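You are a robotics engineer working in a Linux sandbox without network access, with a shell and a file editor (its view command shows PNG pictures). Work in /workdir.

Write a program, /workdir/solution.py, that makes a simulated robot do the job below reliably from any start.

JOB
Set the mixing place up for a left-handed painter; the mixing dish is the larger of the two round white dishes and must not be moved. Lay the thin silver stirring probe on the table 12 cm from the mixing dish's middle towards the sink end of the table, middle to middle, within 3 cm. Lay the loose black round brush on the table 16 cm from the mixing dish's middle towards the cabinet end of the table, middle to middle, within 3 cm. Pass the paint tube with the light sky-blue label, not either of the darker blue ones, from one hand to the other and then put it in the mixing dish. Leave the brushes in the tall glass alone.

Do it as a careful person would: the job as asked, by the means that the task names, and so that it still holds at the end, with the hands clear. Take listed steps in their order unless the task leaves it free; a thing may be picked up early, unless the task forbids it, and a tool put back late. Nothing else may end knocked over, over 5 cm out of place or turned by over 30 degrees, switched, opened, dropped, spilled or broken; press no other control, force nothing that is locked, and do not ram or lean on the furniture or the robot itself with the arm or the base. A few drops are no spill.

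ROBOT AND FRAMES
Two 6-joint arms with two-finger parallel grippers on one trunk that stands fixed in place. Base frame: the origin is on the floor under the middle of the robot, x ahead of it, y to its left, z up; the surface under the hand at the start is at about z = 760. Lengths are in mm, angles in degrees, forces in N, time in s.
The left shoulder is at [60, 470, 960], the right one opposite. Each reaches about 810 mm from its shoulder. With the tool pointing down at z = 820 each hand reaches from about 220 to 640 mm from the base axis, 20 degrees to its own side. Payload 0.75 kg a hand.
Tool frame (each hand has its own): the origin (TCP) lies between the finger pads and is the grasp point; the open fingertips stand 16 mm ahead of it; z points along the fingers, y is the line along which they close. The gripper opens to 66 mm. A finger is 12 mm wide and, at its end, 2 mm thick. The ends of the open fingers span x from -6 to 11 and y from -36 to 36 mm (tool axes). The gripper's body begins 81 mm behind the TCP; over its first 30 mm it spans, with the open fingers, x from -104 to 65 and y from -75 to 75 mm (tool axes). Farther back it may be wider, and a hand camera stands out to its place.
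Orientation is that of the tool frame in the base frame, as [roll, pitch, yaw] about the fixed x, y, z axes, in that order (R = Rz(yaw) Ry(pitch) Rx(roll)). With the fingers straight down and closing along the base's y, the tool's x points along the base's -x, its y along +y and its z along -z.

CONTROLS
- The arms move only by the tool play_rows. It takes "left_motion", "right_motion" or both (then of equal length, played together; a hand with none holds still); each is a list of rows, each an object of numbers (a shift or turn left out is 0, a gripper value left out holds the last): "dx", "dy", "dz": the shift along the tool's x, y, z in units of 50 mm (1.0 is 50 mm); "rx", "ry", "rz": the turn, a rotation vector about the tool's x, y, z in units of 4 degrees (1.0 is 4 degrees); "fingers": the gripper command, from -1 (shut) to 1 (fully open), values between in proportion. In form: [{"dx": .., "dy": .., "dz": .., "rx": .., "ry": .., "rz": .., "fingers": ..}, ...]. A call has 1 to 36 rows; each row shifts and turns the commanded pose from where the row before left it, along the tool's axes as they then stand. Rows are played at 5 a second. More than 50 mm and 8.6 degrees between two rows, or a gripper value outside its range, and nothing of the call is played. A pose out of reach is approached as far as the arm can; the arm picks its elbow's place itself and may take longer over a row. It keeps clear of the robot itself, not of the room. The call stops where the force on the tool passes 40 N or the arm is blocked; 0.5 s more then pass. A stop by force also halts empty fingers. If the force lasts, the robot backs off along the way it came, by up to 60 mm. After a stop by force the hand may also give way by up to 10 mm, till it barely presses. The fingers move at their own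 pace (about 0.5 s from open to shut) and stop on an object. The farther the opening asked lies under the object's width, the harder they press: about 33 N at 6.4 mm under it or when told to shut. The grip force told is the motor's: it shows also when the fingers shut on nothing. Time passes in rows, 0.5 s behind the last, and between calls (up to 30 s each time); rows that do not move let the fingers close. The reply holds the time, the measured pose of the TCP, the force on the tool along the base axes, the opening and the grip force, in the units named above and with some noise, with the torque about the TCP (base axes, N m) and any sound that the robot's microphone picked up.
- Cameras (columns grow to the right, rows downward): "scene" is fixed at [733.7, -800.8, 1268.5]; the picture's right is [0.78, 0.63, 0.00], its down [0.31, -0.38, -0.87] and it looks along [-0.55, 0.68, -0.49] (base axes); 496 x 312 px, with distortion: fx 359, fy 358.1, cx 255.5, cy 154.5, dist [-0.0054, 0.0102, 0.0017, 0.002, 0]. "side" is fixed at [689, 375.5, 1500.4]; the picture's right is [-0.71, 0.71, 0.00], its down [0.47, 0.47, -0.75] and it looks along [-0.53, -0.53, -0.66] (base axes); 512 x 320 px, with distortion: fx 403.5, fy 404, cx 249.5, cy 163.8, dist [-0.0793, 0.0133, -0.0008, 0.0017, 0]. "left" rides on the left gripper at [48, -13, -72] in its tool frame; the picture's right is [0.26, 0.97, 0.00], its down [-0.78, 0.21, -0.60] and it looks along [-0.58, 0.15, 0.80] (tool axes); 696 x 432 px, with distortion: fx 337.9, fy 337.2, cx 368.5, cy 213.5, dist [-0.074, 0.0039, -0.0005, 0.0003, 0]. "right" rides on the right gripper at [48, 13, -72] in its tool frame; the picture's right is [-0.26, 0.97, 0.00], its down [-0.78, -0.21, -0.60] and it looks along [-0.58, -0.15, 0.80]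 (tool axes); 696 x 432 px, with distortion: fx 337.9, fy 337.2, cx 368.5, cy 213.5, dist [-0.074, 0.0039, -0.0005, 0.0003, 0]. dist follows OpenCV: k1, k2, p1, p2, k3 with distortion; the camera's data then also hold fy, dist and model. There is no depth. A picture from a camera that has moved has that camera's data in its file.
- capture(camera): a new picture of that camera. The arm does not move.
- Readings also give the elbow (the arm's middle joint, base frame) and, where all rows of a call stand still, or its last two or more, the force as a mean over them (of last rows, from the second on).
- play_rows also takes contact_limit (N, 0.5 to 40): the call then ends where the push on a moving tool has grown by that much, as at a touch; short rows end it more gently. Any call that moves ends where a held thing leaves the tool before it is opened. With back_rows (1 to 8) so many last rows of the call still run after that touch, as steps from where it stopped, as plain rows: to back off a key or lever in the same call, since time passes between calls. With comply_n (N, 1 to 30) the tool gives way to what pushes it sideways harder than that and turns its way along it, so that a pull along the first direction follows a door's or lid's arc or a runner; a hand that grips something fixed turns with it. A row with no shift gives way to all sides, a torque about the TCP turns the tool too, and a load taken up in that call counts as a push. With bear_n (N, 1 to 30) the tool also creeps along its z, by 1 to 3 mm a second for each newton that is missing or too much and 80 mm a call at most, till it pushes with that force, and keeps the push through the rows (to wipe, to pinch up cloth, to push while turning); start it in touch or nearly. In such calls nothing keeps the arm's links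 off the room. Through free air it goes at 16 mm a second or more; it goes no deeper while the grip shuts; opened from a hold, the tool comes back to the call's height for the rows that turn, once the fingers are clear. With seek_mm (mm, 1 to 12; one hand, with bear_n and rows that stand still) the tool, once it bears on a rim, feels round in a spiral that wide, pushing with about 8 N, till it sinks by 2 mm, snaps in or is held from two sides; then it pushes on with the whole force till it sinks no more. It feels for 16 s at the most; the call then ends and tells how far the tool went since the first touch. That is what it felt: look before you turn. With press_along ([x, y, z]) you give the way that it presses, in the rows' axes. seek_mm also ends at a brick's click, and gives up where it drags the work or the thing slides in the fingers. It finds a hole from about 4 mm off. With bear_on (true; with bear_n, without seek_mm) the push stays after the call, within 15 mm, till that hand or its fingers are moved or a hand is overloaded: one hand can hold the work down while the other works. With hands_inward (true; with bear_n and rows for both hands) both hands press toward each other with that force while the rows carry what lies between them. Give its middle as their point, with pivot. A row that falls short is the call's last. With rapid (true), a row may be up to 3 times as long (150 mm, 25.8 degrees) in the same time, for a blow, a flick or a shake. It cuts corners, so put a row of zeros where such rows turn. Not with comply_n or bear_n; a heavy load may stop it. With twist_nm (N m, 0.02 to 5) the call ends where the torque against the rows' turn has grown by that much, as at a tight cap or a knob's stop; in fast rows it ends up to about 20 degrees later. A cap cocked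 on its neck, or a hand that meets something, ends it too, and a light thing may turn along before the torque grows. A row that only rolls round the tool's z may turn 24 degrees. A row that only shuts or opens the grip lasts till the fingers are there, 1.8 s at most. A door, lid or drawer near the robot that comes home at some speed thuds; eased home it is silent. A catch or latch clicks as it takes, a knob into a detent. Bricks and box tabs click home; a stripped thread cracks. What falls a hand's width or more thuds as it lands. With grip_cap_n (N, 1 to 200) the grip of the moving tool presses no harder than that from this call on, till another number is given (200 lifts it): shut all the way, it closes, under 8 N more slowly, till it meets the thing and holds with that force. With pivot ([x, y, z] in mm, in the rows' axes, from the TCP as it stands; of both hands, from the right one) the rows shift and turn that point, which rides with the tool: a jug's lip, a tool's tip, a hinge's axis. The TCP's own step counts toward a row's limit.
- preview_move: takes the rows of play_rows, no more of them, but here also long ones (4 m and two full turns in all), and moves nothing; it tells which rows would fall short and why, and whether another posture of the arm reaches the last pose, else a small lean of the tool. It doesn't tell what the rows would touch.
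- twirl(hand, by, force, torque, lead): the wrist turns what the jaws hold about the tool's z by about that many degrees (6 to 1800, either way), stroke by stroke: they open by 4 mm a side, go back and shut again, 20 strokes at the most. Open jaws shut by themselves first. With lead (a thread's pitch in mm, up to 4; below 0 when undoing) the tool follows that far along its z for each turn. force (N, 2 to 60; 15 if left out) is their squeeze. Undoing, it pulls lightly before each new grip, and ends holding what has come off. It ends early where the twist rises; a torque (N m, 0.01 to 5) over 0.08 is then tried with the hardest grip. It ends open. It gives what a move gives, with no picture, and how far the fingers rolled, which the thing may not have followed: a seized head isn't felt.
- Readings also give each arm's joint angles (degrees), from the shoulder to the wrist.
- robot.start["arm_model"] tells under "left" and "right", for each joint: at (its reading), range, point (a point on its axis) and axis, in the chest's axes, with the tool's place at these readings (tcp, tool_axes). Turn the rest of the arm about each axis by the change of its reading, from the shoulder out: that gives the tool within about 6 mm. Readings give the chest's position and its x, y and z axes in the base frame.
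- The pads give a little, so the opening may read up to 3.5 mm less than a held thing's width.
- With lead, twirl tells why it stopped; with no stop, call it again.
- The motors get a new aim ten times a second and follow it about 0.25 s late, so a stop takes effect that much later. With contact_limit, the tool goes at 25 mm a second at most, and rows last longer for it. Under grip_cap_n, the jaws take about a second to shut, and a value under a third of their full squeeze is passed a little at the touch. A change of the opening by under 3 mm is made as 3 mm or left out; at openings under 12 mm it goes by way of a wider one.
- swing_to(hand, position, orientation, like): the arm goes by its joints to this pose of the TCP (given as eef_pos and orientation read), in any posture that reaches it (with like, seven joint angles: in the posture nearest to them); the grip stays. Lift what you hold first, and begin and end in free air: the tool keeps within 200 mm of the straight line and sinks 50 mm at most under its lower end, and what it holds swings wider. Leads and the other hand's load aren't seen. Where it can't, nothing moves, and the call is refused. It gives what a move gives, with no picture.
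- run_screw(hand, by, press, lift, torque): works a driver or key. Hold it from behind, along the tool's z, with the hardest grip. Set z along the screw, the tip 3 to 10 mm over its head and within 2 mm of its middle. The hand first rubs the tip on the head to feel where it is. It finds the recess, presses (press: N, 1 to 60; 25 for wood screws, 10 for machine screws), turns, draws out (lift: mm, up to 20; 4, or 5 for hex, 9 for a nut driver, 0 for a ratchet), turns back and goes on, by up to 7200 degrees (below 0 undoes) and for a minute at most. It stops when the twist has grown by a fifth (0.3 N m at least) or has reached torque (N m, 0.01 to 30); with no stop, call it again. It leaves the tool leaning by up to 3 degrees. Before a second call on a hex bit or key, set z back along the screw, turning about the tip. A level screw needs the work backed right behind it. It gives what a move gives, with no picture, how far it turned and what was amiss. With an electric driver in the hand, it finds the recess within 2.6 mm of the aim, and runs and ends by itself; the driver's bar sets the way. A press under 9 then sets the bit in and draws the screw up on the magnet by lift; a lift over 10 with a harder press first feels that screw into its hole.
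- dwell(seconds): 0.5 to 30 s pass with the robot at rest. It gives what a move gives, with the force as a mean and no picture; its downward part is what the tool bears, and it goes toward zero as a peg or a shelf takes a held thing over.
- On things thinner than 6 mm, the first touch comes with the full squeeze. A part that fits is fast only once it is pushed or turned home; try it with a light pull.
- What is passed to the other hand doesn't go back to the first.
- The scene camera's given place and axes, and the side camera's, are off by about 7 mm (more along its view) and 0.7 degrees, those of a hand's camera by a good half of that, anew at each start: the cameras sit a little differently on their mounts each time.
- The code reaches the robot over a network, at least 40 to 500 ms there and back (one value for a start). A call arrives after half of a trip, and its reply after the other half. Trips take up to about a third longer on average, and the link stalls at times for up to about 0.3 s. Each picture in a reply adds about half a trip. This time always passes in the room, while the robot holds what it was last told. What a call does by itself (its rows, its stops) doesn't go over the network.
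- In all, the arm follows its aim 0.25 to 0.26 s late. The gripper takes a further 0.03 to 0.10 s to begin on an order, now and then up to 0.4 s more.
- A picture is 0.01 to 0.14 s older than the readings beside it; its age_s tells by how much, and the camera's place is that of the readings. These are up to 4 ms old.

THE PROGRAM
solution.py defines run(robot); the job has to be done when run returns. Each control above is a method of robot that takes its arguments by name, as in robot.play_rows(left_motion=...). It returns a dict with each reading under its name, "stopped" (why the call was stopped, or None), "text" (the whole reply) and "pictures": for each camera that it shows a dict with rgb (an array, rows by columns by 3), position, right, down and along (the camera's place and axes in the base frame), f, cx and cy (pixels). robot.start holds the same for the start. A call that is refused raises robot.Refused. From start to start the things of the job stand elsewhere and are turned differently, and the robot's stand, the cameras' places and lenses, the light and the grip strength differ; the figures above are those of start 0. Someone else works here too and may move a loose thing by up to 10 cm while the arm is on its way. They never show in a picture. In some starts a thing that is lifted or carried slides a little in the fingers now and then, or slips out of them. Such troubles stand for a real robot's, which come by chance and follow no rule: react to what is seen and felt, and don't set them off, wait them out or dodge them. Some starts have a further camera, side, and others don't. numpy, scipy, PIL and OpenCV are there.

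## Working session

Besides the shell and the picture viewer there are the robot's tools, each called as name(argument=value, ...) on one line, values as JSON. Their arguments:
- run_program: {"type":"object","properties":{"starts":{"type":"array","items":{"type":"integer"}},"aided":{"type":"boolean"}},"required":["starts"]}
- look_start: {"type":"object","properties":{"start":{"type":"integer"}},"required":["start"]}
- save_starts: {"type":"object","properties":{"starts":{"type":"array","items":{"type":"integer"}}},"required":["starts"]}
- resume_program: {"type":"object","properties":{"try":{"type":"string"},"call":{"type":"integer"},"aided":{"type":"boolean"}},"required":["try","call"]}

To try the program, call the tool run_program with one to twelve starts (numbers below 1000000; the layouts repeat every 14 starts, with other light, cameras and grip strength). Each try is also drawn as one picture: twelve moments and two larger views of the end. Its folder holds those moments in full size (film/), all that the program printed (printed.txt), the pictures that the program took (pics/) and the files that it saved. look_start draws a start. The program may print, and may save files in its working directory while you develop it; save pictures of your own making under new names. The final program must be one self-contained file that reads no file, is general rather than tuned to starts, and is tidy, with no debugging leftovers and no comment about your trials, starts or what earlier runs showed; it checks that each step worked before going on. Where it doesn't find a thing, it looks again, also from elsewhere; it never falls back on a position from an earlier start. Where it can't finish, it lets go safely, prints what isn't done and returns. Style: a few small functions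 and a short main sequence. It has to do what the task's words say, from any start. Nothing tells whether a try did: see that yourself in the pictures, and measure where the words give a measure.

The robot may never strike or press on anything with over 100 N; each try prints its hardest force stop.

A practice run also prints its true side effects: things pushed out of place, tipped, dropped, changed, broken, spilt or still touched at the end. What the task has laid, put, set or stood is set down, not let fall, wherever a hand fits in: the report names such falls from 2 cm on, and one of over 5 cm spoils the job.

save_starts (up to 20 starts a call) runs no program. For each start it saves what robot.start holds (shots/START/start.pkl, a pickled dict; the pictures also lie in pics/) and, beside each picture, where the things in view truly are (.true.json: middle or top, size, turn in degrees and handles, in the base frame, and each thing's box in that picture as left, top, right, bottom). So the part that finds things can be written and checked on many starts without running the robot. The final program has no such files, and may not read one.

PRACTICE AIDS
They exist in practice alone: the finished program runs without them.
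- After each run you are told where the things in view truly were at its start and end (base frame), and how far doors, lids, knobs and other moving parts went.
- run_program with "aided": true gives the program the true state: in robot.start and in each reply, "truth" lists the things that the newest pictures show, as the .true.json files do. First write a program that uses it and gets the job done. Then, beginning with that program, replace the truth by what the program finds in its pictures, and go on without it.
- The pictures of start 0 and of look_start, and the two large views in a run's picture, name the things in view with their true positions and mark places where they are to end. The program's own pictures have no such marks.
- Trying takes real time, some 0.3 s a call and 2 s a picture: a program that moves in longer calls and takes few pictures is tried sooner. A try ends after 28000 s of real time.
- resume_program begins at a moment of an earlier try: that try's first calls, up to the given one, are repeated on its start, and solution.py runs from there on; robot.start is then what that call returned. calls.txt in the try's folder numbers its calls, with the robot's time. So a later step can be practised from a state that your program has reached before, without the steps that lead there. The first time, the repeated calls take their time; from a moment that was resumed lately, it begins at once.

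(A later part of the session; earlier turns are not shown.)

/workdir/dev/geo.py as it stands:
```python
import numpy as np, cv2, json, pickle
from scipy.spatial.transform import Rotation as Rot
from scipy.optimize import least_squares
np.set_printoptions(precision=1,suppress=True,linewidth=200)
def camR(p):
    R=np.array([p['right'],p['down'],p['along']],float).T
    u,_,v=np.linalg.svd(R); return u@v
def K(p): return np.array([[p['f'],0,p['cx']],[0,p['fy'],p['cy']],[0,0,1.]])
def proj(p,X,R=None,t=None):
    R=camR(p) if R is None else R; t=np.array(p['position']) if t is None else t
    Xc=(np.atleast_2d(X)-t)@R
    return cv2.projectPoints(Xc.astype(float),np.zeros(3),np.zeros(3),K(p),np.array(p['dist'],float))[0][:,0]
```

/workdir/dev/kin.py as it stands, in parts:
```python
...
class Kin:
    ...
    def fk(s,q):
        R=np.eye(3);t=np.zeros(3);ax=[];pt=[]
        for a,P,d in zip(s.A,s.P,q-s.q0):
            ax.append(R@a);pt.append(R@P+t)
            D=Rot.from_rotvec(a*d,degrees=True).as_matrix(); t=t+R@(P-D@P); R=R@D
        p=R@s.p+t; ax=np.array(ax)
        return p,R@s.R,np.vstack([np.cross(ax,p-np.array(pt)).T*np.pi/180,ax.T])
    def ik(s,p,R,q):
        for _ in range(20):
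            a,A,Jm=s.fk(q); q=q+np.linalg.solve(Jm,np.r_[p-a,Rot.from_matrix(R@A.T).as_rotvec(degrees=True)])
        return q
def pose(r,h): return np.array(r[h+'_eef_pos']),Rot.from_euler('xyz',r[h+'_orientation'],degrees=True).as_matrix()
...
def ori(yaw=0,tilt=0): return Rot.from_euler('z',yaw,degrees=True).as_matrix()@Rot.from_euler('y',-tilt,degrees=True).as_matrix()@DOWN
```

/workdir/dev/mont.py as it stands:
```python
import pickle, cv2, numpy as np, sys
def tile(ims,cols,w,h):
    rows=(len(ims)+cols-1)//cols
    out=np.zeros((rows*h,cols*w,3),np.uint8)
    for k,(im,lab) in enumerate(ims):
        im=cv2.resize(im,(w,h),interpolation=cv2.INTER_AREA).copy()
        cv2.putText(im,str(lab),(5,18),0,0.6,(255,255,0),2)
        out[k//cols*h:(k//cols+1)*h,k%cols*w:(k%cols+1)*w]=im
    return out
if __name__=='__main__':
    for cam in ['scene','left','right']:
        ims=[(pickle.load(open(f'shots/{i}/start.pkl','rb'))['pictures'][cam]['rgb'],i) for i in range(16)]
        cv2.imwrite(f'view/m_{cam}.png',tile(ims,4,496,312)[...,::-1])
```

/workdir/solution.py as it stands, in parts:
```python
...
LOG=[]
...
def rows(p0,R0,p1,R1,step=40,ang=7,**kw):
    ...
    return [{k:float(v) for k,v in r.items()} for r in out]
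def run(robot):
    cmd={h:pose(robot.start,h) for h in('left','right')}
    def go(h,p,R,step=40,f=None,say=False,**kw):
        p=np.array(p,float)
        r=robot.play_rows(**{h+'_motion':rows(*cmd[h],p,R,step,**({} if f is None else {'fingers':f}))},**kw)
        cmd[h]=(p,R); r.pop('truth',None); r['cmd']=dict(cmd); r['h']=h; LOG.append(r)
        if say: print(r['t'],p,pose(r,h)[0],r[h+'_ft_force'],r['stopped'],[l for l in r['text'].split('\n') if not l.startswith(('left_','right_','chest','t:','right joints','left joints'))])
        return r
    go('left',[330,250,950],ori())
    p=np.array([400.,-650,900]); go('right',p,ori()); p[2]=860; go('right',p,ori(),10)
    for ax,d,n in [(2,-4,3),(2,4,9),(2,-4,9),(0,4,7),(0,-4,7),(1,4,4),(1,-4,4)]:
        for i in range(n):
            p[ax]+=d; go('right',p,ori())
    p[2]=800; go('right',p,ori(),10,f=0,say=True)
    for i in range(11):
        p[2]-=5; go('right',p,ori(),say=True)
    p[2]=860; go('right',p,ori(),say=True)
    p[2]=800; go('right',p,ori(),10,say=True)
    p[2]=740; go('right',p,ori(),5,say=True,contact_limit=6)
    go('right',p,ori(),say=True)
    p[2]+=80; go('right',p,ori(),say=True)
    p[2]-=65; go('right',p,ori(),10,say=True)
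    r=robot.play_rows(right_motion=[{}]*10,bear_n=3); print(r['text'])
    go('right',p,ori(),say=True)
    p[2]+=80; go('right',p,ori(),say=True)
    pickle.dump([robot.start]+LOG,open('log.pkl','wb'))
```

run_program(starts=[2])

```text
start 2: the program ran to its end; ended at 64 s after 67 calls; force stops 1, the hardest at 40 N; side effects: none; picture: runs/004_start2/film.png
truly, at the start (base frame, mm): stirring probe middle [506.0, -148.0, 764.0], turned 0.0 degrees; painting table middle [600.0, -500.0, 380.0], turned -90.0 degrees; round brush middle [384.0, -376.0, 764.0], turned 0.0 degrees; cerulean blue tube middle [390.0, -284.0, 768.0], turned -30.0 degrees; mixing dish middle [321.0, 8.0, 773.0], turned -90.0 degrees; cerulean blue tube cap middle [409.0, -252.0, 770.0], turned -30.0 degrees; quinacridone gold half pan middle [548.0, -440.0, 765.0], turned 12.0 degrees; arylide yellow deep half pan middle [567.0, -383.0, 765.0], turned 4.0 degrees; quinacridone burnt orange half pan middle [564.0, -425.0, 765.0], turned -55.0 degrees; quinacridone red half pan middle [566.0, -450.0, 765.0], turned -98.0 degrees; naphthol red half pan middle [558.0, -470.0, 765.0], turned -92.0 degrees; alizarin crimson half pan middle [558.0, -491.0, 765.0], turned -91.0 degrees; ultramarine blue half pan middle [557.0, -518.0, 765.0], turned -84.0 degrees; french ultramarine half pan middle [553.0, -542.0, 765.0], turned -84.0 degrees; quinacridone burnt orange tube middle [617.0, -428.0, 768.0], turned -97.0 degrees; arylide yellow deep tube middle [624.0, -386.0, 768.0], turned -105.0 degrees
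truly, at the end (base frame, mm): stirring probe middle [506.0, -148.0, 764.0], turned 0.0 degrees; painting table middle [600.0, -500.0, 380.0], turned -90.0 degrees; round brush middle [384.0, -376.0, 764.0], turned 0.0 degrees; cerulean blue tube middle [390.0, -284.0, 768.0], turned -30.0 degrees; mixing dish middle [321.0, 8.0, 773.0], turned -90.0 degrees; quinacridone gold tube middle [534.0, -594.0, 766.0], turned 3.0 degrees; quinacridone gold tube cap middle [566.0, -622.0, 764.0], turned -90.0 degrees; palette tin middle [530.0, -770.0, 767.0], turned -90.0 degrees; sap green half pan middle [555.0, -562.0, 765.0], turned -92.0 degrees; leaf green tube middle [613.0, -592.0, 768.0], turned -93.0 degrees; palette tin lid middle [603.0, -770.0, 766.0], turned to 182.0 degrees (shut 0.0, open 182.0); sap green tube middle [623.0, -567.0, 766.0], turned -91.0 degrees; quinacridone gold half pan middle [548.0, -440.0, 765.0], turned 12.0 degrees; leaf green tube cap middle [652.0, -594.0, 770.0], turned -93.0 degrees; burnt sienna tube middle [528.0, -888.0, 768.0], turned -94.0 degrees; alizarin crimson tube middle [621.0, -495.0, 766.0], turned -92.0 degrees
truly, parts that move: mister button slides from 0 (shut) to 6 (open) mm: -0 at the start, -0 to -0 on the way, -0 at the end; palette tin lid turns from 0 (shut) to 182 (open) degrees: 182 at the start, 182 to 182 on the way, 182 at the end
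1, the hardest at 40 N', 'stopped in row 1 (right hand): the force on the tool passed its limit at 40 N (the readings are from after the stop); the commanded pose is now the measured one']
48.8 [ 400. -650.  750.] [ 403.5 -649.5  776. ] [-3.5, 1.1, 12.4] None ['stops so far: 1, the hardest at 40 N']
49.7 [ 400. -650.  745.] [ 403.7 -649.8  775.8] [-7.3, 3.0, 21.3] None ['stops so far: 1, the hardest at 40 N']
50.9 [ 400. -650.  860.] [ 400.1 -649.   870.1] [-1.2, 0.9, -9.1] None ['stops so far: 1, the hardest at 40 N']
52.6 [ 400. -650.  800.] [ 405.4 -652.   826.1] [2.1, -1.1, 5.8] None ['stops so far: 1, the hardest at 40 N']
55.7 [ 400. -650.  740.] [ 406.7 -653.2  776.3] [0.0, 0.0, 1.7] stopped in row 12 (right hand): the force on the tool changed by as much as was asked; the commanded pose now lies on the row's line, as far along as the tool got ['stops so far: 1, the hardest at 40 N', "stopped in row 12 (right hand): the force on the tool changed by as much as was asked; the commanded pose now lies on the row's line, as far along as the tool got"]
56.4 [ 400. -650.  740.] [ 406.7 -653.2  776.4] [0.8, -0.1, 1.4] None ['stops so far: 1, the hardest at 40 N']
57.4 [ 400. -650.  820.] [ 401.6 -651.   845.6] [-1.4, 1.0, -8.2] None ['stops so far: 1, the hardest at 40 N']
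59.4 [ 400. -650.  755.] [ 408.8 -654.2  797.8] [1.9, -3.5, 5.6] None ['stops so far: 1, the hardest at 40 N']
t: 62.0
left_eef_pos: [330.1, 249.3, 948.8]
left_orientation: [180.0, -0.2, -179.9]
left_ft_force: [-0.1, -0.8, -0.3]
left_mean force: [0.17, -0.06, 0.19]
left_wrist_torque: [-0.03, 0.05, 0.01]
left_finger_gap: 66.0
left_finger_force: 0.1
left_joint angles: [39.1, 2.0, 0.0, 109.3, 0.2, 68.9, 39.1]
left_elbow: [113.9, 425.9, 1258.0]
right_eef_pos: [409.6, -654.6, 783.6]
right_orientation: [-179.3, 2.1, -179.5]
right_ft_force: [1.1, -0.9, 6.2]
right_mean force: [1.73, -1.36, 5.76]
right_wrist_torque: [0.22, 0.41, 0.01]
right_finger_gap: 33.0
right_finger_force: 0.0
right_joint angles: [-28.1, 25.9, 0.0, 111.5, 0.6, 40.5, -29.0]
right_elbow: [222.9, -557.1, 1204.0]
right joints allow a turn about the tool's z of: [200.0, -140.0]
chest position: [-0.2, -0.0, 960.0]
chest axes: [[1.0, 0.0, 0.0], [0.0, 1.0, 0.0], [0.0, 0.0, 1.0]]
stops so far: 1, the hardest at 40 N
62.8 [ 400. -650.  755.] [ 409.5 -654.6  783.4] [1.5, -2.3, 6.3] None ['stops so far: 1, the hardest at 40 N']
63.7 [ 400. -650.  835.] [ 400.1 -649.4  847.1] [-1.8, 0.8, -7.9] None ['stops so far: 1, the hardest at 40 N']
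```

```bash
cd /workdir; cat runs/004_start2/printed.txt | head -24; python3 - <<'E'
import sys; sys.path.insert(0,'dev')
from kin import *
np.set_printoptions(precision=2)
L=pickle.load(open('runs/004_start2/log.pkl','rb')); k=Kin(L[0],'right')
qp=k.q0
for r in L[2:47]:
    p,R=r['cmd']['right']; q=np.array(r['right_joint angles'])[J]; a,A,Jm=k.fk(q); b,B=pose(r,'right')
    qc=k.ik(np.array(p,float),R,q)
    print(p.round().astype(int),(b-p).round(1),'mv',(q-qp)[[0,1,2,4]].round(1),'lag',(qc-q)[[0,1,2,4]].round(1)); qp=q
E
```

```text
40.5 [ 400. -650.  800.] [ 403.9 -649.4  804.3] [2.5, -2.0, 6.2] None []
41.3 [ 400. -650.  795.] [ 403.7 -649.3  799.1] [3.0, -3.2, 6.2] None []
42.1 [ 400. -650.  790.] [ 403.8 -649.   794.7] [1.5, -1.2, 6.2] None []
42.9 [ 400. -650.  785.] [ 403.5 -649.2  789.6] [2.5, -2.1, 5.8] None []
43.6 [ 400. -650.  780.] [ 403.1 -648.8  784.2] [2.7, -1.8, 6.1] None []
44.4 [ 400. -650.  775.] [ 403.2 -649.1  779.9] [2.5, -1.7, 5.8] None []
45.2 [ 400. -650.  770.] [ 403.4 -648.9  776. ] [1.0, -0.8, 10.8] None []
46.0 [ 400. -650.  765.] [ 403.6 -649.3  775.8] [-6.2, 1.2, 22.0] None []
46.9 [ 400. -650.  760.] [ 403.6 -649.9  775.5] [-5.4, 1.3, 31.7] None []
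48.0 [ 400. -650.  755.] [ 403.4 -649.5  775.9] [0.7, -1.1, 4.0] stopped in row 1 (right hand): the force on the tool passed its limit at 40 N (the readings are from after the stop); the commanded pose is now the measured one ['stops so far: 1, the hardest at 40 N', 'stopped in row 1 (right hand): the force on the tool passed its limit at 40 N (the readings are from after the stop); the commanded pose is now the measured one']
48.8 [ 400. -650.  750.] [ 403.5 -649.5  776. ] [-3.5, 1.1, 12.4] None ['stops so far: 1, the hardest at 40 N']
49.7 [ 400. -650.  745.] [ 403.7 -649.8  775.8] [-7.3, 3.0, 21.3] None ['stops so far: 1, the hardest at 40 N']
50.9 [ 400. -650.  860.] [ 400.1 -649.   870.1] [-1.2, 0.9, -9.1] None ['stops so far: 1, the hardest at 40 N']
52.6 [ 400. -650.  800.] [ 405.4 -652.   826.1] [2.1, -1.1, 5.8] None ['stops so far: 1, the hardest at 40 N']
55.7 [ 400. -650.  740.] [ 406.7 -653.2  776.3] [0.0, 0.0, 1.7] stopped in row 12 (right hand): the force on the tool changed by as much as was asked; the commanded pose now lies on the row's line, as far along as the tool got ['stops so far: 1, the hardest at 40 N', "stopped in row 12 (right hand): the force on the tool changed by as much as was asked; the commanded pose now lies on the row's line, as far along as the tool got"]
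56.4 [ 400. -650.  740.] [ 406.7 -653.2  776.4] [0.8, -0.1, 1.4] None ['stops so far: 1, the hardest at 40 N']
57.4 [ 400. -650.  820.] [ 401.6 -651.   845.6] [-1.4, 1.0, -8.2] None ['stops so far: 1, the hardest at 40 N']
59.4 [ 400. -650.  755.] [ 408.8 -654.2  797.8] [1.9, -3.5, 5.6] None ['stops so far: 1, the hardest at 40 N']
t: 62.0
left_eef_pos: [330.1, 249.3, 948.8]
left_orientation: [180.0, -0.2, -179.9]
left_ft_force: [-0.1, -0.8, -0.3]
left_mean force: [0.17, -0.06, 0.19]
left_wrist_torque: [-0.03, 0.05, 0.01]
[ 400 -650  900] [-1.8  4.5  4.3] mv [-44.3  16.6   8.9 -25.4] lag [-0.3  0.7 -0.  -1.2]
[ 400 -650  860] [2.5 0.9 5.8] mv [-0.2  4.   2.6 -7.5] lag [-0.1  0.6  0.4 -0.7]
[ 400 -650  856] [2.3 1.1 5.7] mv [-0.1  0.4  0.3 -0.7] lag [ 0.   0.7  0.3 -0.6]
[ 400 -650  852] [2.3 1.  5.1] mv [ 0.   0.5  0.3 -0.9] lag [ 0.   0.6  0.3 -0.4]
[ 400 -650  848] [2.4 0.8 5. ] mv [ 0.   0.5  0.2 -0.6] lag [ 0.   0.6  0.3 -0.5]
[ 400 -650  852] [2.  1.3 0.7] mv [0.  0.  0.  0.1] lag [0.  0.1 0.1 0.1]
[ 400 -650  856] [-0.1  2.3 -3.1] mv [0.  0.  0.  0.6] lag [ 0.  -0.3 -0.2  0.2]
[ 400 -650  860] [-2.1  2.8 -7.3] mv [ 0.   0.  -0.1  0.8] lag [ 0.  -0.8 -0.3  0. ]
[ 400 -650  864] [ -2.5   3.3 -10.1] mv [ 0.   0.  -0.2  0.6] lag [ 0.  -1.2 -0.4  0.1]
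[ 400 -650  868] [ -3.3   3.5 -12.6] mv [ 0.  -0.1 -0.1  0.5] lag [ 0.  -1.5 -0.5  0.3]
[ 400 -650  872] [ -2.5   3.2 -13. ] mv [ 0.  -0.2 -0.5  0.7] lag [ 0.  -1.8 -0.3  0.3]
[ 400 -650  876] [ -2.7   3.4 -11.8] mv [ 0.  -0.7 -0.2  0.8] lag [ 0.  -1.5 -0.4  0.2]
[ 400 -650  880] [ -2.9   3.6 -11.6] mv [ 0.  -0.4 -0.2  0.7] lag [ 0.  -1.5 -0.5  0.2]
[ 400 -650  884] [ -3.2   3.7 -11.2] mv [ 0.  -0.5 -0.3  0.8] lag [ 0.  -1.4 -0.5  0.1]
[ 400 -650  880] [-2.8  3.5 -6.9] mv [ 0.  -0.1  0.  -0.1] lag [ 0.  -0.9 -0.2 -0.5]
[ 400 -650  876] [-0.1  1.8 -3. ] mv [ 0.   0.   0.  -0.8] lag [ 0.  -0.5  0.1 -0.4]
[ 400 -650  872] [1.6 1.2 1.1] mv [ 0.   0.   0.  -0.6] lag [ 0.  -0.1  0.4 -0.5]
[ 400 -650  868] [0.7 1.6 2.6] mv [ 0.   0.   0.5 -0.8] lag [ 0.   0.4  0.2 -0.4]
[ 400 -650  864] [1.9 1.3 4.5] mv [ 0.   0.2  0.2 -0.7] lag [ 0.   0.6  0.2 -0.4]
[ 400 -650  860] [2.4 0.7 4.9] mv [ 0.   0.5  0.2 -0.6] lag [ 0.   0.5  0.3 -0.5]
[ 400 -650  856] [2.7 0.7 4.1] mv [ 0.   0.6  0.1 -0.8] lag [ 0.   0.4  0.4 -0.3]
[ 400 -650  852] [2.8 0.6 4.7] mv [ 0.   0.4  0.2 -0.5] lag [ 0.   0.4  0.5 -0.5]
[ 400 -650  848] [2.9 0.4 4. ] mv [ 0.   0.5  0.3 -0.9] lag [ 0.   0.4  0.4 -0.3]
[ 404 -650  848] [-0.5  1.4  1.6] mv [ 0.2  0.4 -0.1  0. ] lag [ 0.1  0.5 -0.4  0. ]
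[ 408 -650  848] [-1.5  2.1  0.2] mv [ 0.2  0.6 -0.7  0.1] lag [ 0.2  0.4 -0.5  0.3]
[ 412 -650  848] [-0.4  0.8  0.7] mv [ 0.2  0.6 -1.1  0.4] lag [ 0.2  0.4 -0.3  0.2]
[ 416 -650  848] [-0.6  0.5  0.7] mv [ 0.3  0.6 -0.9  0.4] lag [ 0.2  0.3 -0.3  0.1]
[ 420 -650  848] [-0.2  0.7  0.8] mv [ 0.2  0.6 -0.9  0.3] lag [ 0.2  0.3 -0.3  0.2]
[ 424 -650  848] [-1.   0.9  0.1] mv [ 0.3  0.5 -0.8  0.3] lag [ 0.2  0.3 -0.4  0.3]
[ 428 -650  848] [-1.2  1.3  1.2] mv [ 0.3  0.4 -0.8  0.4] lag [ 0.1  0.5 -0.5  0.2]
[ 424 -650  848] [2.6 1.4 0.9] mv [0. 0. 0. 0.] lag [-0.1 -0.1  0.4 -0.1]
[ 420 -650  848] [ 1.7  1.9 -2.4] mv [-0.3  0.   0.8  0. ] lag [-0.1 -0.6  0.5 -0.5]
[ 416 -650  848] [ 0.2  2.8 -7.1] mv [-0.2  0.   1.1 -0.7] lag [-0.1 -1.2  0.3 -0.2]
[ 412 -650  848] [-0.2  3.2 -9.9] mv [-0.3 -0.1  0.8 -0.3] lag [-0.1 -1.6  0.4 -0.2]
[ 408 -650  848] [-0.1  3.3 -9. ] mv [-0.2 -0.6  0.8 -0.2] lag [-0.1 -1.6  0.5 -0.3]
[ 404 -650  848] [ 0.1  2.6 -9. ] mv [-0.4 -0.5  0.9 -0.3] lag [-0.  -1.6  0.4 -0.4]
[ 400 -650  848] [ 0.2  3.3 -8.3] mv [-0.2 -0.6  0.9 -0.3] lag [-0.1 -1.5  0.4 -0.4]
[ 400 -646  848] [-0.6  1.3 -8. ] mv [ 0.3 -0.3  0.3 -0.1] lag [ 0.1 -1.5  0.5 -0.5]
[ 400 -642  848] [-0.1  1.6 -8.7] mv [ 0.6 -0.2  0.4 -0.2] lag [ 0.1 -1.6  0.6 -0.4]
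[ 400 -638  848] [-0.7  0.8 -9.1] mv [ 0.4 -0.2  0.6 -0.3] lag [ 0.2 -1.7  0.4 -0.3]
[ 400 -634  848] [ 0.   1.1 -9. ] mv [ 0.6 -0.3  0.3 -0.2] lag [ 0.2 -1.6  0.5 -0.3]
[ 400 -638  848] [-1.   4.  -8.8] mv [-0.2  0.   0.1  0. ] lag [-0.2 -1.4  0.  -0.1]
[ 400 -642  848] [-2.8  3.9 -8.6] mv [-0.7  0.   0.   0. ] lag [-0.  -1.1 -0.4  0.1]
[ 400 -646  848] [-1.8  3.7 -7.1] mv [-0.5  0.  -0.4  0. ] lag [-0.1 -0.8 -0.5  0.2]
[ 400 -650  848] [-1.7  3.5 -5.4] mv [-0.5  0.  -0.4  0. ] lag [-0.1 -0.5 -0.5  0.4]
```

```bash
cd /workdir; cat > dev/ik1.py <<'E'
import sys; sys.path.insert(0,'dev')
from kin import *
np.set_printoptions(precision=0)
S=pickle.load(open('shots/0/start.pkl','rb')); K={h:Kin(S,h) for h in('left','right')}
def path(h,poses,q=None):
    k=K[h]; q=k.q0 if q is None else q; p,R,_=k.fk(q); Q=[q]
    for p1,R1 in poses:
        p1=np.array(p1,float); rv=Rot.from_matrix(R.T@R1).as_rotvec()
        for t in np.linspace(0,1,41)[1:]:
            q=k.ik(p+t*(p1-p),R@Rot.from_rotvec(rv*t).as_matrix(),q); Q.append(q)
        p,R=p1,R1
    Q=np.array(Q); return Q[-1],Q.min(0)[3:],Q.max(0)[3:],'min|pitch| %.0f'%abs(Q[:,4]).min()
roll=lambda a:Rot.from_euler('z',a,degrees=True).as_matrix()
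if __name__=='__main__':
  for H in [(330,0,900),(380,0,900),(330,0,960),(380,0,960)]:
    for a in (60,75,90):
        print(H,a,'R',path('right',[((350,-250,950),ori(30,0)),(H,ori(90,a))]))
        print(H,a,'L',path('left',[((350,250,950),ori(-30,0)),(H,ori(-90,a))]))
E
python3 dev/ik1.py
```

```text
(330, 0, 900) 60 R (array([  48.,   25.,  108.,   97.,   36., -123.]), array([   0.,   27., -123.]), array([97., 96., 19.]), 'min|pitch| 27')
(330, 0, 900) 60 L (array([  48.,   25.,  108.,   97.,   36., -123.]), array([  -0.,   27., -123.]), array([ 97., 109.,  64.]), 'min|pitch| 27')
(330, 0, 900) 75 R (array([  46.,   30.,  112.,  120.,   51., -147.]), array([   0.,   25., -147.]), array([120.,  96.,  19.]), 'min|pitch| 25')
(330, 0, 900) 75 L (array([  46.,   30.,  112.,  120.,   51., -147.]), array([  -0.,   25., -147.]), array([120., 109.,  64.]), 'min|pitch| 25')
(330, 0, 900) 90 R (array([  45.,   38.,  112.,  131.,   69., -158.]), array([   0.,   23., -158.]), array([131.,  96.,  19.]), 'min|pitch| 23')
(330, 0, 900) 90 L (array([  45.,   38.,  112.,  131.,   69., -158.]), array([  -0.,   23., -158.]), array([131., 109.,  64.]), 'min|pitch| 23')
(380, 0, 900) 60 R (array([  43.,   30.,   99.,   88.,   39., -116.]), array([   0.,   31., -116.]), array([88., 96., 19.]), 'min|pitch| 31')
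(380, 0, 900) 60 L (array([  43.,   30.,   99.,   88.,   39., -116.]), array([  -0.,   31., -116.]), array([ 88., 109.,  64.]), 'min|pitch| 31')
(380, 0, 900) 75 R (array([  41.,   35.,  103.,  112.,   52., -139.]), array([   0.,   28., -139.]), array([112.,  96.,  19.]), 'min|pitch| 28')
(380, 0, 900) 75 L (array([  41.,   35.,  103.,  112.,   52., -139.]), array([  -0.,   28., -139.]), array([112., 109.,  64.]), 'min|pitch| 28')
(380, 0, 900) 90 R (array([  40.,   42.,  103.,  124.,   68., -151.]), array([   0.,   26., -151.]), array([124.,  96.,  19.]), 'min|pitch| 26')
(380, 0, 900) 90 L (array([  40.,   42.,  103.,  124.,   68., -151.]), array([  -0.,   26., -151.]), array([124., 109.,  64.]), 'min|pitch| 26')
(330, 0, 960) 60 R (array([  48.,   18.,  105.,   84.,   36., -107.]), array([   0.,   31., -107.]), array([84., 96., 19.]), 'min|pitch| 31')
(330, 0, 960) 60 L (array([  48.,   18.,  105.,   84.,   36., -107.]), array([  -0.,   31., -107.]), array([ 84., 109.,  64.]), 'min|pitch| 31')
(330, 0, 960) 75 R (array([  46.,   22.,  111.,  113.,   47., -136.]), array([   0.,   28., -136.]), array([113.,  96.,  19.]), 'min|pitch| 28')
(330, 0, 960) 75 L (array([  46.,   22.,  111.,  113.,   47., -136.]), array([  -0.,   28., -136.]), array([113., 109.,  64.]), 'min|pitch| 28')
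(330, 0, 960) 90 R (array([  45.,   29.,  113.,  128.,   64., -151.]), array([   0.,   26., -151.]), array([128.,  96.,  19.]), 'min|pitch| 26')
(330, 0, 960) 90 L (array([  45.,   29.,  113.,  128.,   64., -151.]), array([  -0.,   26., -151.]), array([128., 109.,  64.]), 'min|pitch| 26')
(380, 0, 960) 60 R (array([  43.,   24.,   96.,   78.,   41., -102.]), array([   0.,   35., -102.]), array([78., 96., 19.]), 'min|pitch| 35')
(380, 0, 960) 60 L (array([  43.,   24.,   96.,   78.,   41., -102.]), array([  -0.,   35., -102.]), array([ 78., 109.,  64.]), 'min|pitch| 35')
(380, 0, 960) 75 R (array([  41.,   27.,  102.,  105.,   49., -129.]), array([   0.,   31., -129.]), array([105.,  96.,  19.]), 'min|pitch| 31')
(380, 0, 960) 75 L (array([  41.,   27.,  102.,  105.,   49., -129.]), array([  -0.,   31., -129.]), array([105., 109.,  64.]), 'min|pitch| 31')
(380, 0, 960) 90 R (array([  40.,   33.,  104.,  122.,   64., -144.]), array([   0.,   28., -144.]), array([122.,  96.,  19.]), 'min|pitch| 28')
(380, 0, 960) 90 L (array([  40.,   33.,  104.,  122.,   64., -144.]), array([  -0.,   28., -144.]), array([122., 109.,  64.]), 'min|pitch| 28')
```

```bash
cd /workdir; python3 - <<'E'
s=open('solution.py').read()
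s=s[:s.index('def run(')]+'''def run(robot):
    last=[robot.start]
    roll=lambda a:Rot.from_euler('z',a,degrees=True).as_matrix()
    def go(h,p,R,snap=True):
        p=np.array(p,float)
        r=robot.play_rows(**{h+'_motion':rows(*pose(last[0],h),p,R)}); last[0]=r
        if r['stopped'] or np.linalg.norm(pose(r,h)[0]-p)>25: print(h,p,pose(r,h)[0],r['stopped'])
        if snap:
            c=robot.capture(camera=h); c['last']=r; LOG.append(c)
    go('left',[300,250,1000],ori(),False)
    for h,s in(('right',1),('left',-1)):
        P=[([330,-180,980],0,-20,0),([330,-100,950],50,-10,0),([420,-200,900],0,0,0),([420,-200,815],0,0,0),([330,-30,850],0,0,0),([330,-30,815],60,0,0),([400,50,850],55,30,0),([330,-100,900],60,10,70),([330,-40,900],90,60,180),([380,-10,900],90,60,180),([330,-100,950],60,10,70),([300,-250,980],0,-10,0)]
        if s==1: P=[([330,-520,980],0,-20,0),([330,-350,980],0,-20,0),([380,-480,815],70,0,0),([380,-380,900],-70,0,0)]+P
        else: P=[([330,-150,980],0,-20,0)]+P[1:]
        for p,yaw,t,ro in P:
            go(h,[p[0],s*p[1],p[2]],ori(s*yaw,t)@roll(s*ro))
        go(h,[300,-350*s,1000],ori(),False)
    pickle.dump([robot.start]+LOG,open('log.pkl','wb'))
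'''
open('solution.py','w').write(s)
E
python3 - <<'E'
import sys; sys.path.insert(0,'/workdir/dev')
import os; os.chdir('/workdir')
from ik1 import *
for h,s in(('right',1),('left',-1)):
  for sg in (1,-1):
    print(h,sg,path(h,[([330,-100*s,900],ori(60*s,10)),([330,-100*s,900],ori(60*s,10)@roll(sg*s*70)),([330,-40*s,900],ori(90*s,60)@roll(180))]))
E
```

```text
right 1 (array([ 44.,  22., 115.,  98.,  39.,  52.]), array([ 0., 39., -7.]), array([98., 96., 66.]), 'min|pitch| 39')
right -1 (array([  44.,   22.,  115.,   98.,   39., -308.]), array([  -8.,    7., -308.]), array([109.,  96.,  19.]), 'min|pitch| 7')
left 1 (array([ 44.,  22., 115.,  98.,  39.,  52.]), array([-1., 39., -7.]), array([ 98., 109.,  66.]), 'min|pitch| 39')
left -1 (array([  44.,   22.,  115.,   98.,   39., -308.]), array([  -8.,    7., -308.]), array([109., 109.,  64.]), 'min|pitch| 7')
```

run_program(starts=[3,8,9,16])

```text
start 3: the program ran to its end; ended at 68 s after 59 calls; force stops 0; side effects: none; picture: runs/005_start3/film.png
truly, at the start (base frame, mm): stirring probe middle [468.0, -179.0, 764.0], turned 0.0 degrees; painting table middle [650.0, -550.0, 380.0], turned -90.0 degrees; round brush middle [425.0, -472.0, 764.0], turned 0.0 degrees; cerulean blue tube middle [401.0, -543.0, 768.0], turned -156.0 degrees; mixing dish middle [416.0, -44.0, 773.0], turned -90.0 degrees; cerulean blue tube cap middle [416.0, -577.0, 770.0], turned -156.0 degrees; quinacridone gold half pan middle [598.0, -490.0, 765.0], turned 12.0 degrees; arylide yellow deep half pan middle [617.0, -433.0, 765.0], turned 4.0 degrees; quinacridone burnt orange half pan middle [614.0, -475.0, 765.0], turned -56.0 degrees; quinacridone red half pan middle [616.0, -501.0,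 765.0], turned -98.0 degrees; naphthol red half pan middle [608.0, -520.0, 765.0], turned -92.0 degrees; alizarin crimson half pan middle [608.0, -541.0, 765.0], turned -91.0 degrees; ultramarine blue half pan middle [607.0, -568.0, 765.0], turned -84.0 degrees; arylide yellow deep tube middle [674.0, -437.0, 768.0], turned -105.0 degrees; quinacridone burnt orange tube middle [667.0, -478.0, 768.0], turned -97.0 degrees; quinacridone red tube middle [664.0, -500.0, 768.0], turned -97.0 degrees
truly, at the end (base frame, mm): stirring probe middle [468.0, -179.0, 764.0], turned 0.0 degrees; painting table middle [650.0, -550.0, 380.0], turned -90.0 degrees; round brush middle [425.0, -472.0, 764.0], turned 0.0 degrees; cerulean blue tube middle [401.0, -543.0, 768.0], turned -156.0 degrees; mixing dish middle [464.0, -116.0, 773.0], turned -89.0 degrees; sponge middle [620.0, 347.0, 926.0]; cerulean blue tube cap middle [416.0, -577.0, 770.0], turned -156.0 degrees; arylide yellow deep half pan middle [617.0, -433.0, 765.0], turned 4.0 degrees; quinacridone gold half pan middle [598.0, -490.0, 765.0], turned 12.0 degrees; quinacridone burnt orange half pan middle [614.0, -475.0, 765.0], turned -56.0 degrees; quinacridone red half pan middle [616.0, -501.0, 765.0], turned -98.0 degrees; naphthol red half pan middle [608.0, -520.0, 765.0], turned -92.0 degrees; alizarin crimson half pan middle [608.0, -541.0, 765.0], turned -91.0 degrees; ultramarine blue half pan middle [607.0, -568.0, 765.0], turned -84.0 degrees
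truly, parts that move: mister button slides from 0 (shut) to 6 (open) mm: -0 at the start, -0 to -0 on the way, -0 at the end

start 8: the program ran to its end; ended at 77 s after 59 calls; force stops 0; side effects: none; picture: runs/005_start8/film.png
truly, at the start (base frame, mm): stirring probe middle [464.0, -165.0, 764.0], turned 0.0 degrees; painting table middle [600.0, -500.0, 380.0], turned -90.0 degrees; round brush middle [455.0, -315.0, 764.0], turned 0.0 degrees; cerulean blue tube middle [325.0, -292.0, 768.0], turned -155.0 degrees; mixing dish middle [374.0, 24.0, 773.0], turned -90.0 degrees; cerulean blue tube cap middle [341.0, -325.0, 770.0], turned -155.0 degrees; arylide yellow deep half pan middle [567.0, -383.0, 765.0], turned 4.0 degrees; quinacridone gold half pan middle [548.0, -440.0, 765.0], turned 12.0 degrees; quinacridone burnt orange half pan middle [564.0, -425.0, 765.0], turned -56.0 degrees; quinacridone red half pan middle [566.0, -451.0, 765.0], turned -98.0 degrees; arylide yellow deep tube middle [624.0, -387.0, 768.0], turned -105.0 degrees; naphthol red half pan middle [558.0, -470.0, 765.0], turned -92.0 degrees; quinacridone burnt orange tube middle [617.0, -428.0, 768.0], turned -97.0 degrees; quinacridone red tube middle [614.0, -450.0, 768.0], turned -97.0 degrees; flat brush middle [666.0, -200.0, 764.0], turned 88.0 degrees; arylide yellow deep tube cap middle [660.0, -396.0, 771.0], turned -105.0 degrees
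truly, at the end (base frame, mm): stirring probe middle [464.0, -165.0, 764.0], turned 0.0 degrees; painting table middle [600.0, -500.0, 380.0], turned -90.0 degrees; round brush middle [455.0, -315.0, 764.0], turned 0.0 degrees; cerulean blue tube middle [325.0, -292.0, 768.0], turned -155.0 degrees; mixing dish middle [374.0, 24.0, 773.0], turned -90.0 degrees; cerulean blue tube cap middle [341.0, -325.0, 770.0], turned -155.0 degrees; sponge middle [570.0, 397.0, 926.0]; quinacridone gold half pan middle [548.0, -440.0, 765.0], turned 12.0 degrees; arylide yellow deep half pan middle [567.0, -383.0, 765.0], turned 4.0 degrees; quinacridone burnt orange half pan middle [564.0, -425.0, 765.0], turned -56.0 degrees; naphthol red half pan middle [558.0, -470.0, 765.0], turned -92.0 degrees; quinacridone red half pan middle [566.0, -451.0, 765.0], turned -98.0 degrees; alizarin crimson half pan middle [558.0, -491.0, 765.0], turned -91.0 degrees; ultramarine blue half pan middle [557.0, -518.0, 765.0], turned -84.0 degrees; french ultramarine half pan middle [553.0, -542.0, 765.0], turned -84.0 degrees; arylide yellow deep tube middle [624.0, -387.0, 768.0], turned -105.0 degrees
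truly, parts that move: mister button slides from 0 (shut) to 6 (open) mm: -0 at the start, -0 to -0 on the way, -0 at the end; fan speed dial turns from 0 (shut) to 120 (open) degrees: 0 at the start, 0 to 0 on the way, 0 at the end

start 9: the program ran to its end; ended at 98 s after 59 calls; force stops 0; side effects: none; picture: runs/005_start9/film.png
truly, at the start (base frame, mm): stirring probe middle [471.0, -238.0, 764.0], turned 0.0 degrees; painting table middle [600.0, -500.0, 380.0], turned -90.0 degrees; round brush middle [423.0, -471.0, 764.0], turned 0.0 degrees; cerulean blue tube middle [228.0, -363.0, 768.0], turned 123.0 degrees; mixing dish middle [371.0, -80.0, 773.0], turned -90.0 degrees; cerulean blue tube cap middle [197.0, -383.0, 770.0], turned 123.0 degrees; quinacridone gold half pan middle [548.0, -440.0, 765.0], turned 12.0 degrees; quinacridone burnt orange half pan middle [564.0, -425.0, 765.0], turned -55.0 degrees; arylide yellow deep half pan middle [567.0, -383.0, 765.0], turned 4.0 degrees; naphthol red half pan middle [558.0, -470.0, 765.0], turned -92.0 degrees; quinacridone red half pan middle [566.0, -450.0, 765.0], turned -98.0 degrees; alizarin crimson half pan middle [558.0, -491.0, 765.0], turned -91.0 degrees; ultramarine blue half pan middle [557.0, -518.0, 765.0], turned -84.0 degrees; french ultramarine half pan middle [553.0, -542.0, 765.0], turned -84.0 degrees; quinacridone gold tube middle [534.0, -594.0, 766.0], turned 3.0 degrees; sap green half pan middle [555.0, -562.0, 765.0], turned -92.0 degrees
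truly, at the end (base frame, mm): stirring probe middle [471.0, -238.0, 764.0], turned 0.0 degrees; painting table middle [600.0, -500.0, 380.0], turned -90.0 degrees; round brush middle [423.0, -471.0, 764.0], turned 0.0 degrees; cerulean blue tube middle [228.0, -363.0, 768.0], turned 123.0 degrees; mixing dish middle [371.0, -80.0, 773.0], turned -90.0 degrees; cerulean blue tube cap middle [197.0, -383.0, 770.0], turned 123.0 degrees; sponge middle [570.0, 397.0, 926.0]; quinacridone gold half pan middle [548.0, -440.0, 765.0], turned 12.0 degrees; arylide yellow deep half pan middle [567.0, -383.0, 765.0], turned 4.0 degrees; quinacridone burnt orange half pan middle [564.0, -425.0, 765.0], turned -55.0 degrees; naphthol red half pan middle [558.0, -470.0, 765.0], turned -92.0 degrees; quinacridone red half pan middle [566.0, -450.0, 765.0], turned -98.0 degrees; alizarin crimson half pan middle [558.0, -491.0, 765.0], turned -91.0 degrees; ultramarine blue half pan middle [557.0, -518.0, 765.0], turned -84.0 degrees; french ultramarine half pan middle [553.0, -542.0, 765.0], turned -84.0 degrees; quinacridone burnt orange tube middle [617.0, -428.0, 768.0], turned -97.0 degrees
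truly, parts that move: mister button slides from 0 (shut) to 6 (open) mm: -0 at the start, -0 to -0 on the way, -0 at the end; fan speed dial turns from 0 (shut) to 120 (open) degrees: 0 at the start, 0 to 0 on the way, 0 at the end

start 16: the program ran to its end; ended at 86 s after 59 calls; force stops 0; side effects: none; picture: runs/005_start16/film.png
truly, at the start (base frame, mm): stirring probe middle [506.0, -148.0, 764.0], turned 0.0 degrees; painting table middle [600.0, -500.0, 380.0], turned -90.0 degrees; round brush middle [384.0, -376.0, 764.0], turned 0.0 degrees; cerulean blue tube middle [390.0, -284.0, 768.0], turned -30.0 degrees; mixing dish middle [321.0, 8.0, 773.0], turned -90.0 degrees; cerulean blue tube cap middle [409.0, -252.0, 770.0], turned -30.0 degrees; arylide yellow deep half pan middle [567.0, -383.0, 765.0], turned 4.0 degrees; quinacridone gold half pan middle [548.0, -440.0, 765.0], turned 12.0 degrees; quinacridone burnt orange half pan middle [564.0, -425.0, 765.0], turned -55.0 degrees; quinacridone red half pan middle [566.0, -450.0, 765.0], turned -98.0 degrees; naphthol red half pan middle [558.0, -470.0, 765.0], turned -92.0 degrees; arylide yellow deep tube middle [624.0, -386.0, 768.0], turned -105.0 degrees; alizarin crimson half pan middle [558.0, -491.0, 765.0], turned -91.0 degrees; quinacridone burnt orange tube middle [617.0, -428.0, 768.0], turned -97.0 degrees; quinacridone red tube middle [614.0, -450.0, 768.0], turned -97.0 degrees; ultramarine blue half pan middle [557.0, -518.0, 765.0], turned -84.0 degrees
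truly, at the end (base frame, mm): stirring probe middle [506.0, -148.0, 764.0], turned 0.0 degrees; painting table middle [600.0, -500.0, 380.0], turned -90.0 degrees; round brush middle [384.0, -376.0, 764.0], turned 0.0 degrees; cerulean blue tube middle [390.0, -284.0, 768.0], turned -30.0 degrees; mixing dish middle [321.0, 8.0, 773.0], turned -90.0 degrees; cerulean blue tube cap middle [409.0, -252.0, 770.0], turned -30.0 degrees; sponge middle [570.0, 397.0, 926.0]; quinacridone gold half pan middle [548.0, -440.0, 765.0], turned 12.0 degrees; arylide yellow deep half pan middle [567.0, -383.0, 765.0], turned 4.0 degrees; quinacridone burnt orange half pan middle [564.0, -425.0, 765.0], turned -55.0 degrees; naphthol red half pan middle [558.0, -470.0, 765.0], turned -92.0 degrees; quinacridone red half pan middle [566.0, -450.0, 765.0], turned -98.0 degrees; alizarin crimson half pan middle [558.0, -491.0, 765.0], turned -91.0 degrees; ultramarine blue half pan middle [557.0, -518.0, 765.0], turned -84.0 degrees; french ultramarine half pan middle [553.0, -542.0, 765.0], turned -84.0 degrees; quinacridone burnt orange tube middle [617.0, -428.0, 768.0], turned -97.0 degrees
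truly, parts that move: mister button slides from 0 (shut) to 6 (open) mm: -0 at the start, -0 to -0 on the way, -0 at the end; fan speed dial turns from 0 (shut) to 120 (open) degrees: 0 at the start, 0 to 0 on the way, 0 at the end
```

```bash
cd /workdir; cat > dev/fing.py <<'E'
import sys; sys.path.insert(0,'dev')
from kin import *
from mont import tile
def corners(rgbs,h):
    f=np.stack([cv2.GaussianBlur(r.astype(np.float32),(0,0),0.8) for r in rgbs])
    gb=(f[...,1]+f[...,2])/2
    t=np.median(np.maximum(gb-f[...,0],gb-70),0)
    lvl=np.median(t[:60])
    m=cv2.morphologyEx((t<0.5*lvl).astype(np.uint8),cv2.MORPH_OPEN,np.ones((3,3)))
    n,lab=cv2.connectedComponents(m[:300])
    out=[]
    for side in (-1,1):
        half=lab[200:300,:300] if side<0 else lab[200:300,480:]
        k=np.bincount(half[half>0]).argmax()
        v,u=np.nonzero(lab==k)
        w=0.6 if (side<0)==(h=='right') else 1.0
        sc=-side*u*w-v; b=sc>sc.max()-1.5
        out.append([u[b].mean(),v[b].mean()])
    return np.array(out),m
if __name__=='__main__':
    ims=[];A={'left':[],'right':[]}
    for i in range(20):
        s=pickle.load(open(f'shots/{i}/start.pkl','rb'))
        for h in A:
            c,m=corners([s['pictures'][h]['rgb']],h); A[h].append(c.ravel())
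    for h in A:
        a=np.array(A[h]); print(h,np.median(a,0),a.std(0))
        p=s['pictures'][h]; q,Q=pose(s,h)
        for y in (-33,33): print('  nominal',[proj(p,q+Q@[x,y,16])[0] for x in (6,-6)])
    for st in (3,8,9,16):
        L=pickle.load(open(f'runs/005_start{st}/log.pkl','rb'))
        for h in A:
            R=[r['pictures'][h]['rgb'] for r in L[1:] if h in r['pictures']]
            c,m=corners(R[:5],h); c2,_=corners(R[5:10],h); print(st,h,c.ravel(),(c2-c).ravel())
            for u,v in c:
                cr=cv2.resize(cv2.getRectSubPix(R[0],(80,80),(u,v+15)),None,fx=3,fy=3); cv2.circle(cr,(120,75),2,(255,0,0),-1); ims.append(((cr.astype(float)/255)**0.6*255,''))
    cv2.imwrite('view/a.png',tile([(a.astype(np.uint8),b) for a,b in ims],8,160,160)[...,::-1])
E
python3 dev/fing.py
```

```text
left [256.  110.5 481.  173.3] [62.4 36.6  9.9 12.4]
  nominal [array([258.6, 125.9]), array([255.5, 163.1])]
  nominal [array([478. , 178.7]), array([461.9, 209.4])]
right [263.1 178.  477.5 121.6] [20.2 11.3 10.2 10.1]
  nominal [array([257.7, 177.7]), array([273.8, 208.4])]
  nominal [array([476.5, 125.1]), array([479.6, 162.4])]
3 left [252.7 130.3 474.2 183.7] [ 0.8 -0.1  1.   1. ]
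3 right [263.8 175.7 474.2 122.5] [0.  1.  2.1 0.8]
8 left [258.2 131.8 338.6  70.4] [ -0.5   0.5 133.5 112.3]
8 right [251.8 161.7 485.3 103.3] [ 0.4 -1.4  0.5  0.5]
9 left [266.2 111.  406.9  82.4] [-1.2  1.8 84.  85.4]
9 right [253.1 162.9 477.2 104.5] [ 0.7 -1.2 -0.4  0.3]
16 left [259.7  92.3 388.   68.8] [-9.5 12.5 83.9 93.1]
16 right [245.1 174.9 461.2 119.5] [ 0.   0.  -1.8 -0.2]
```

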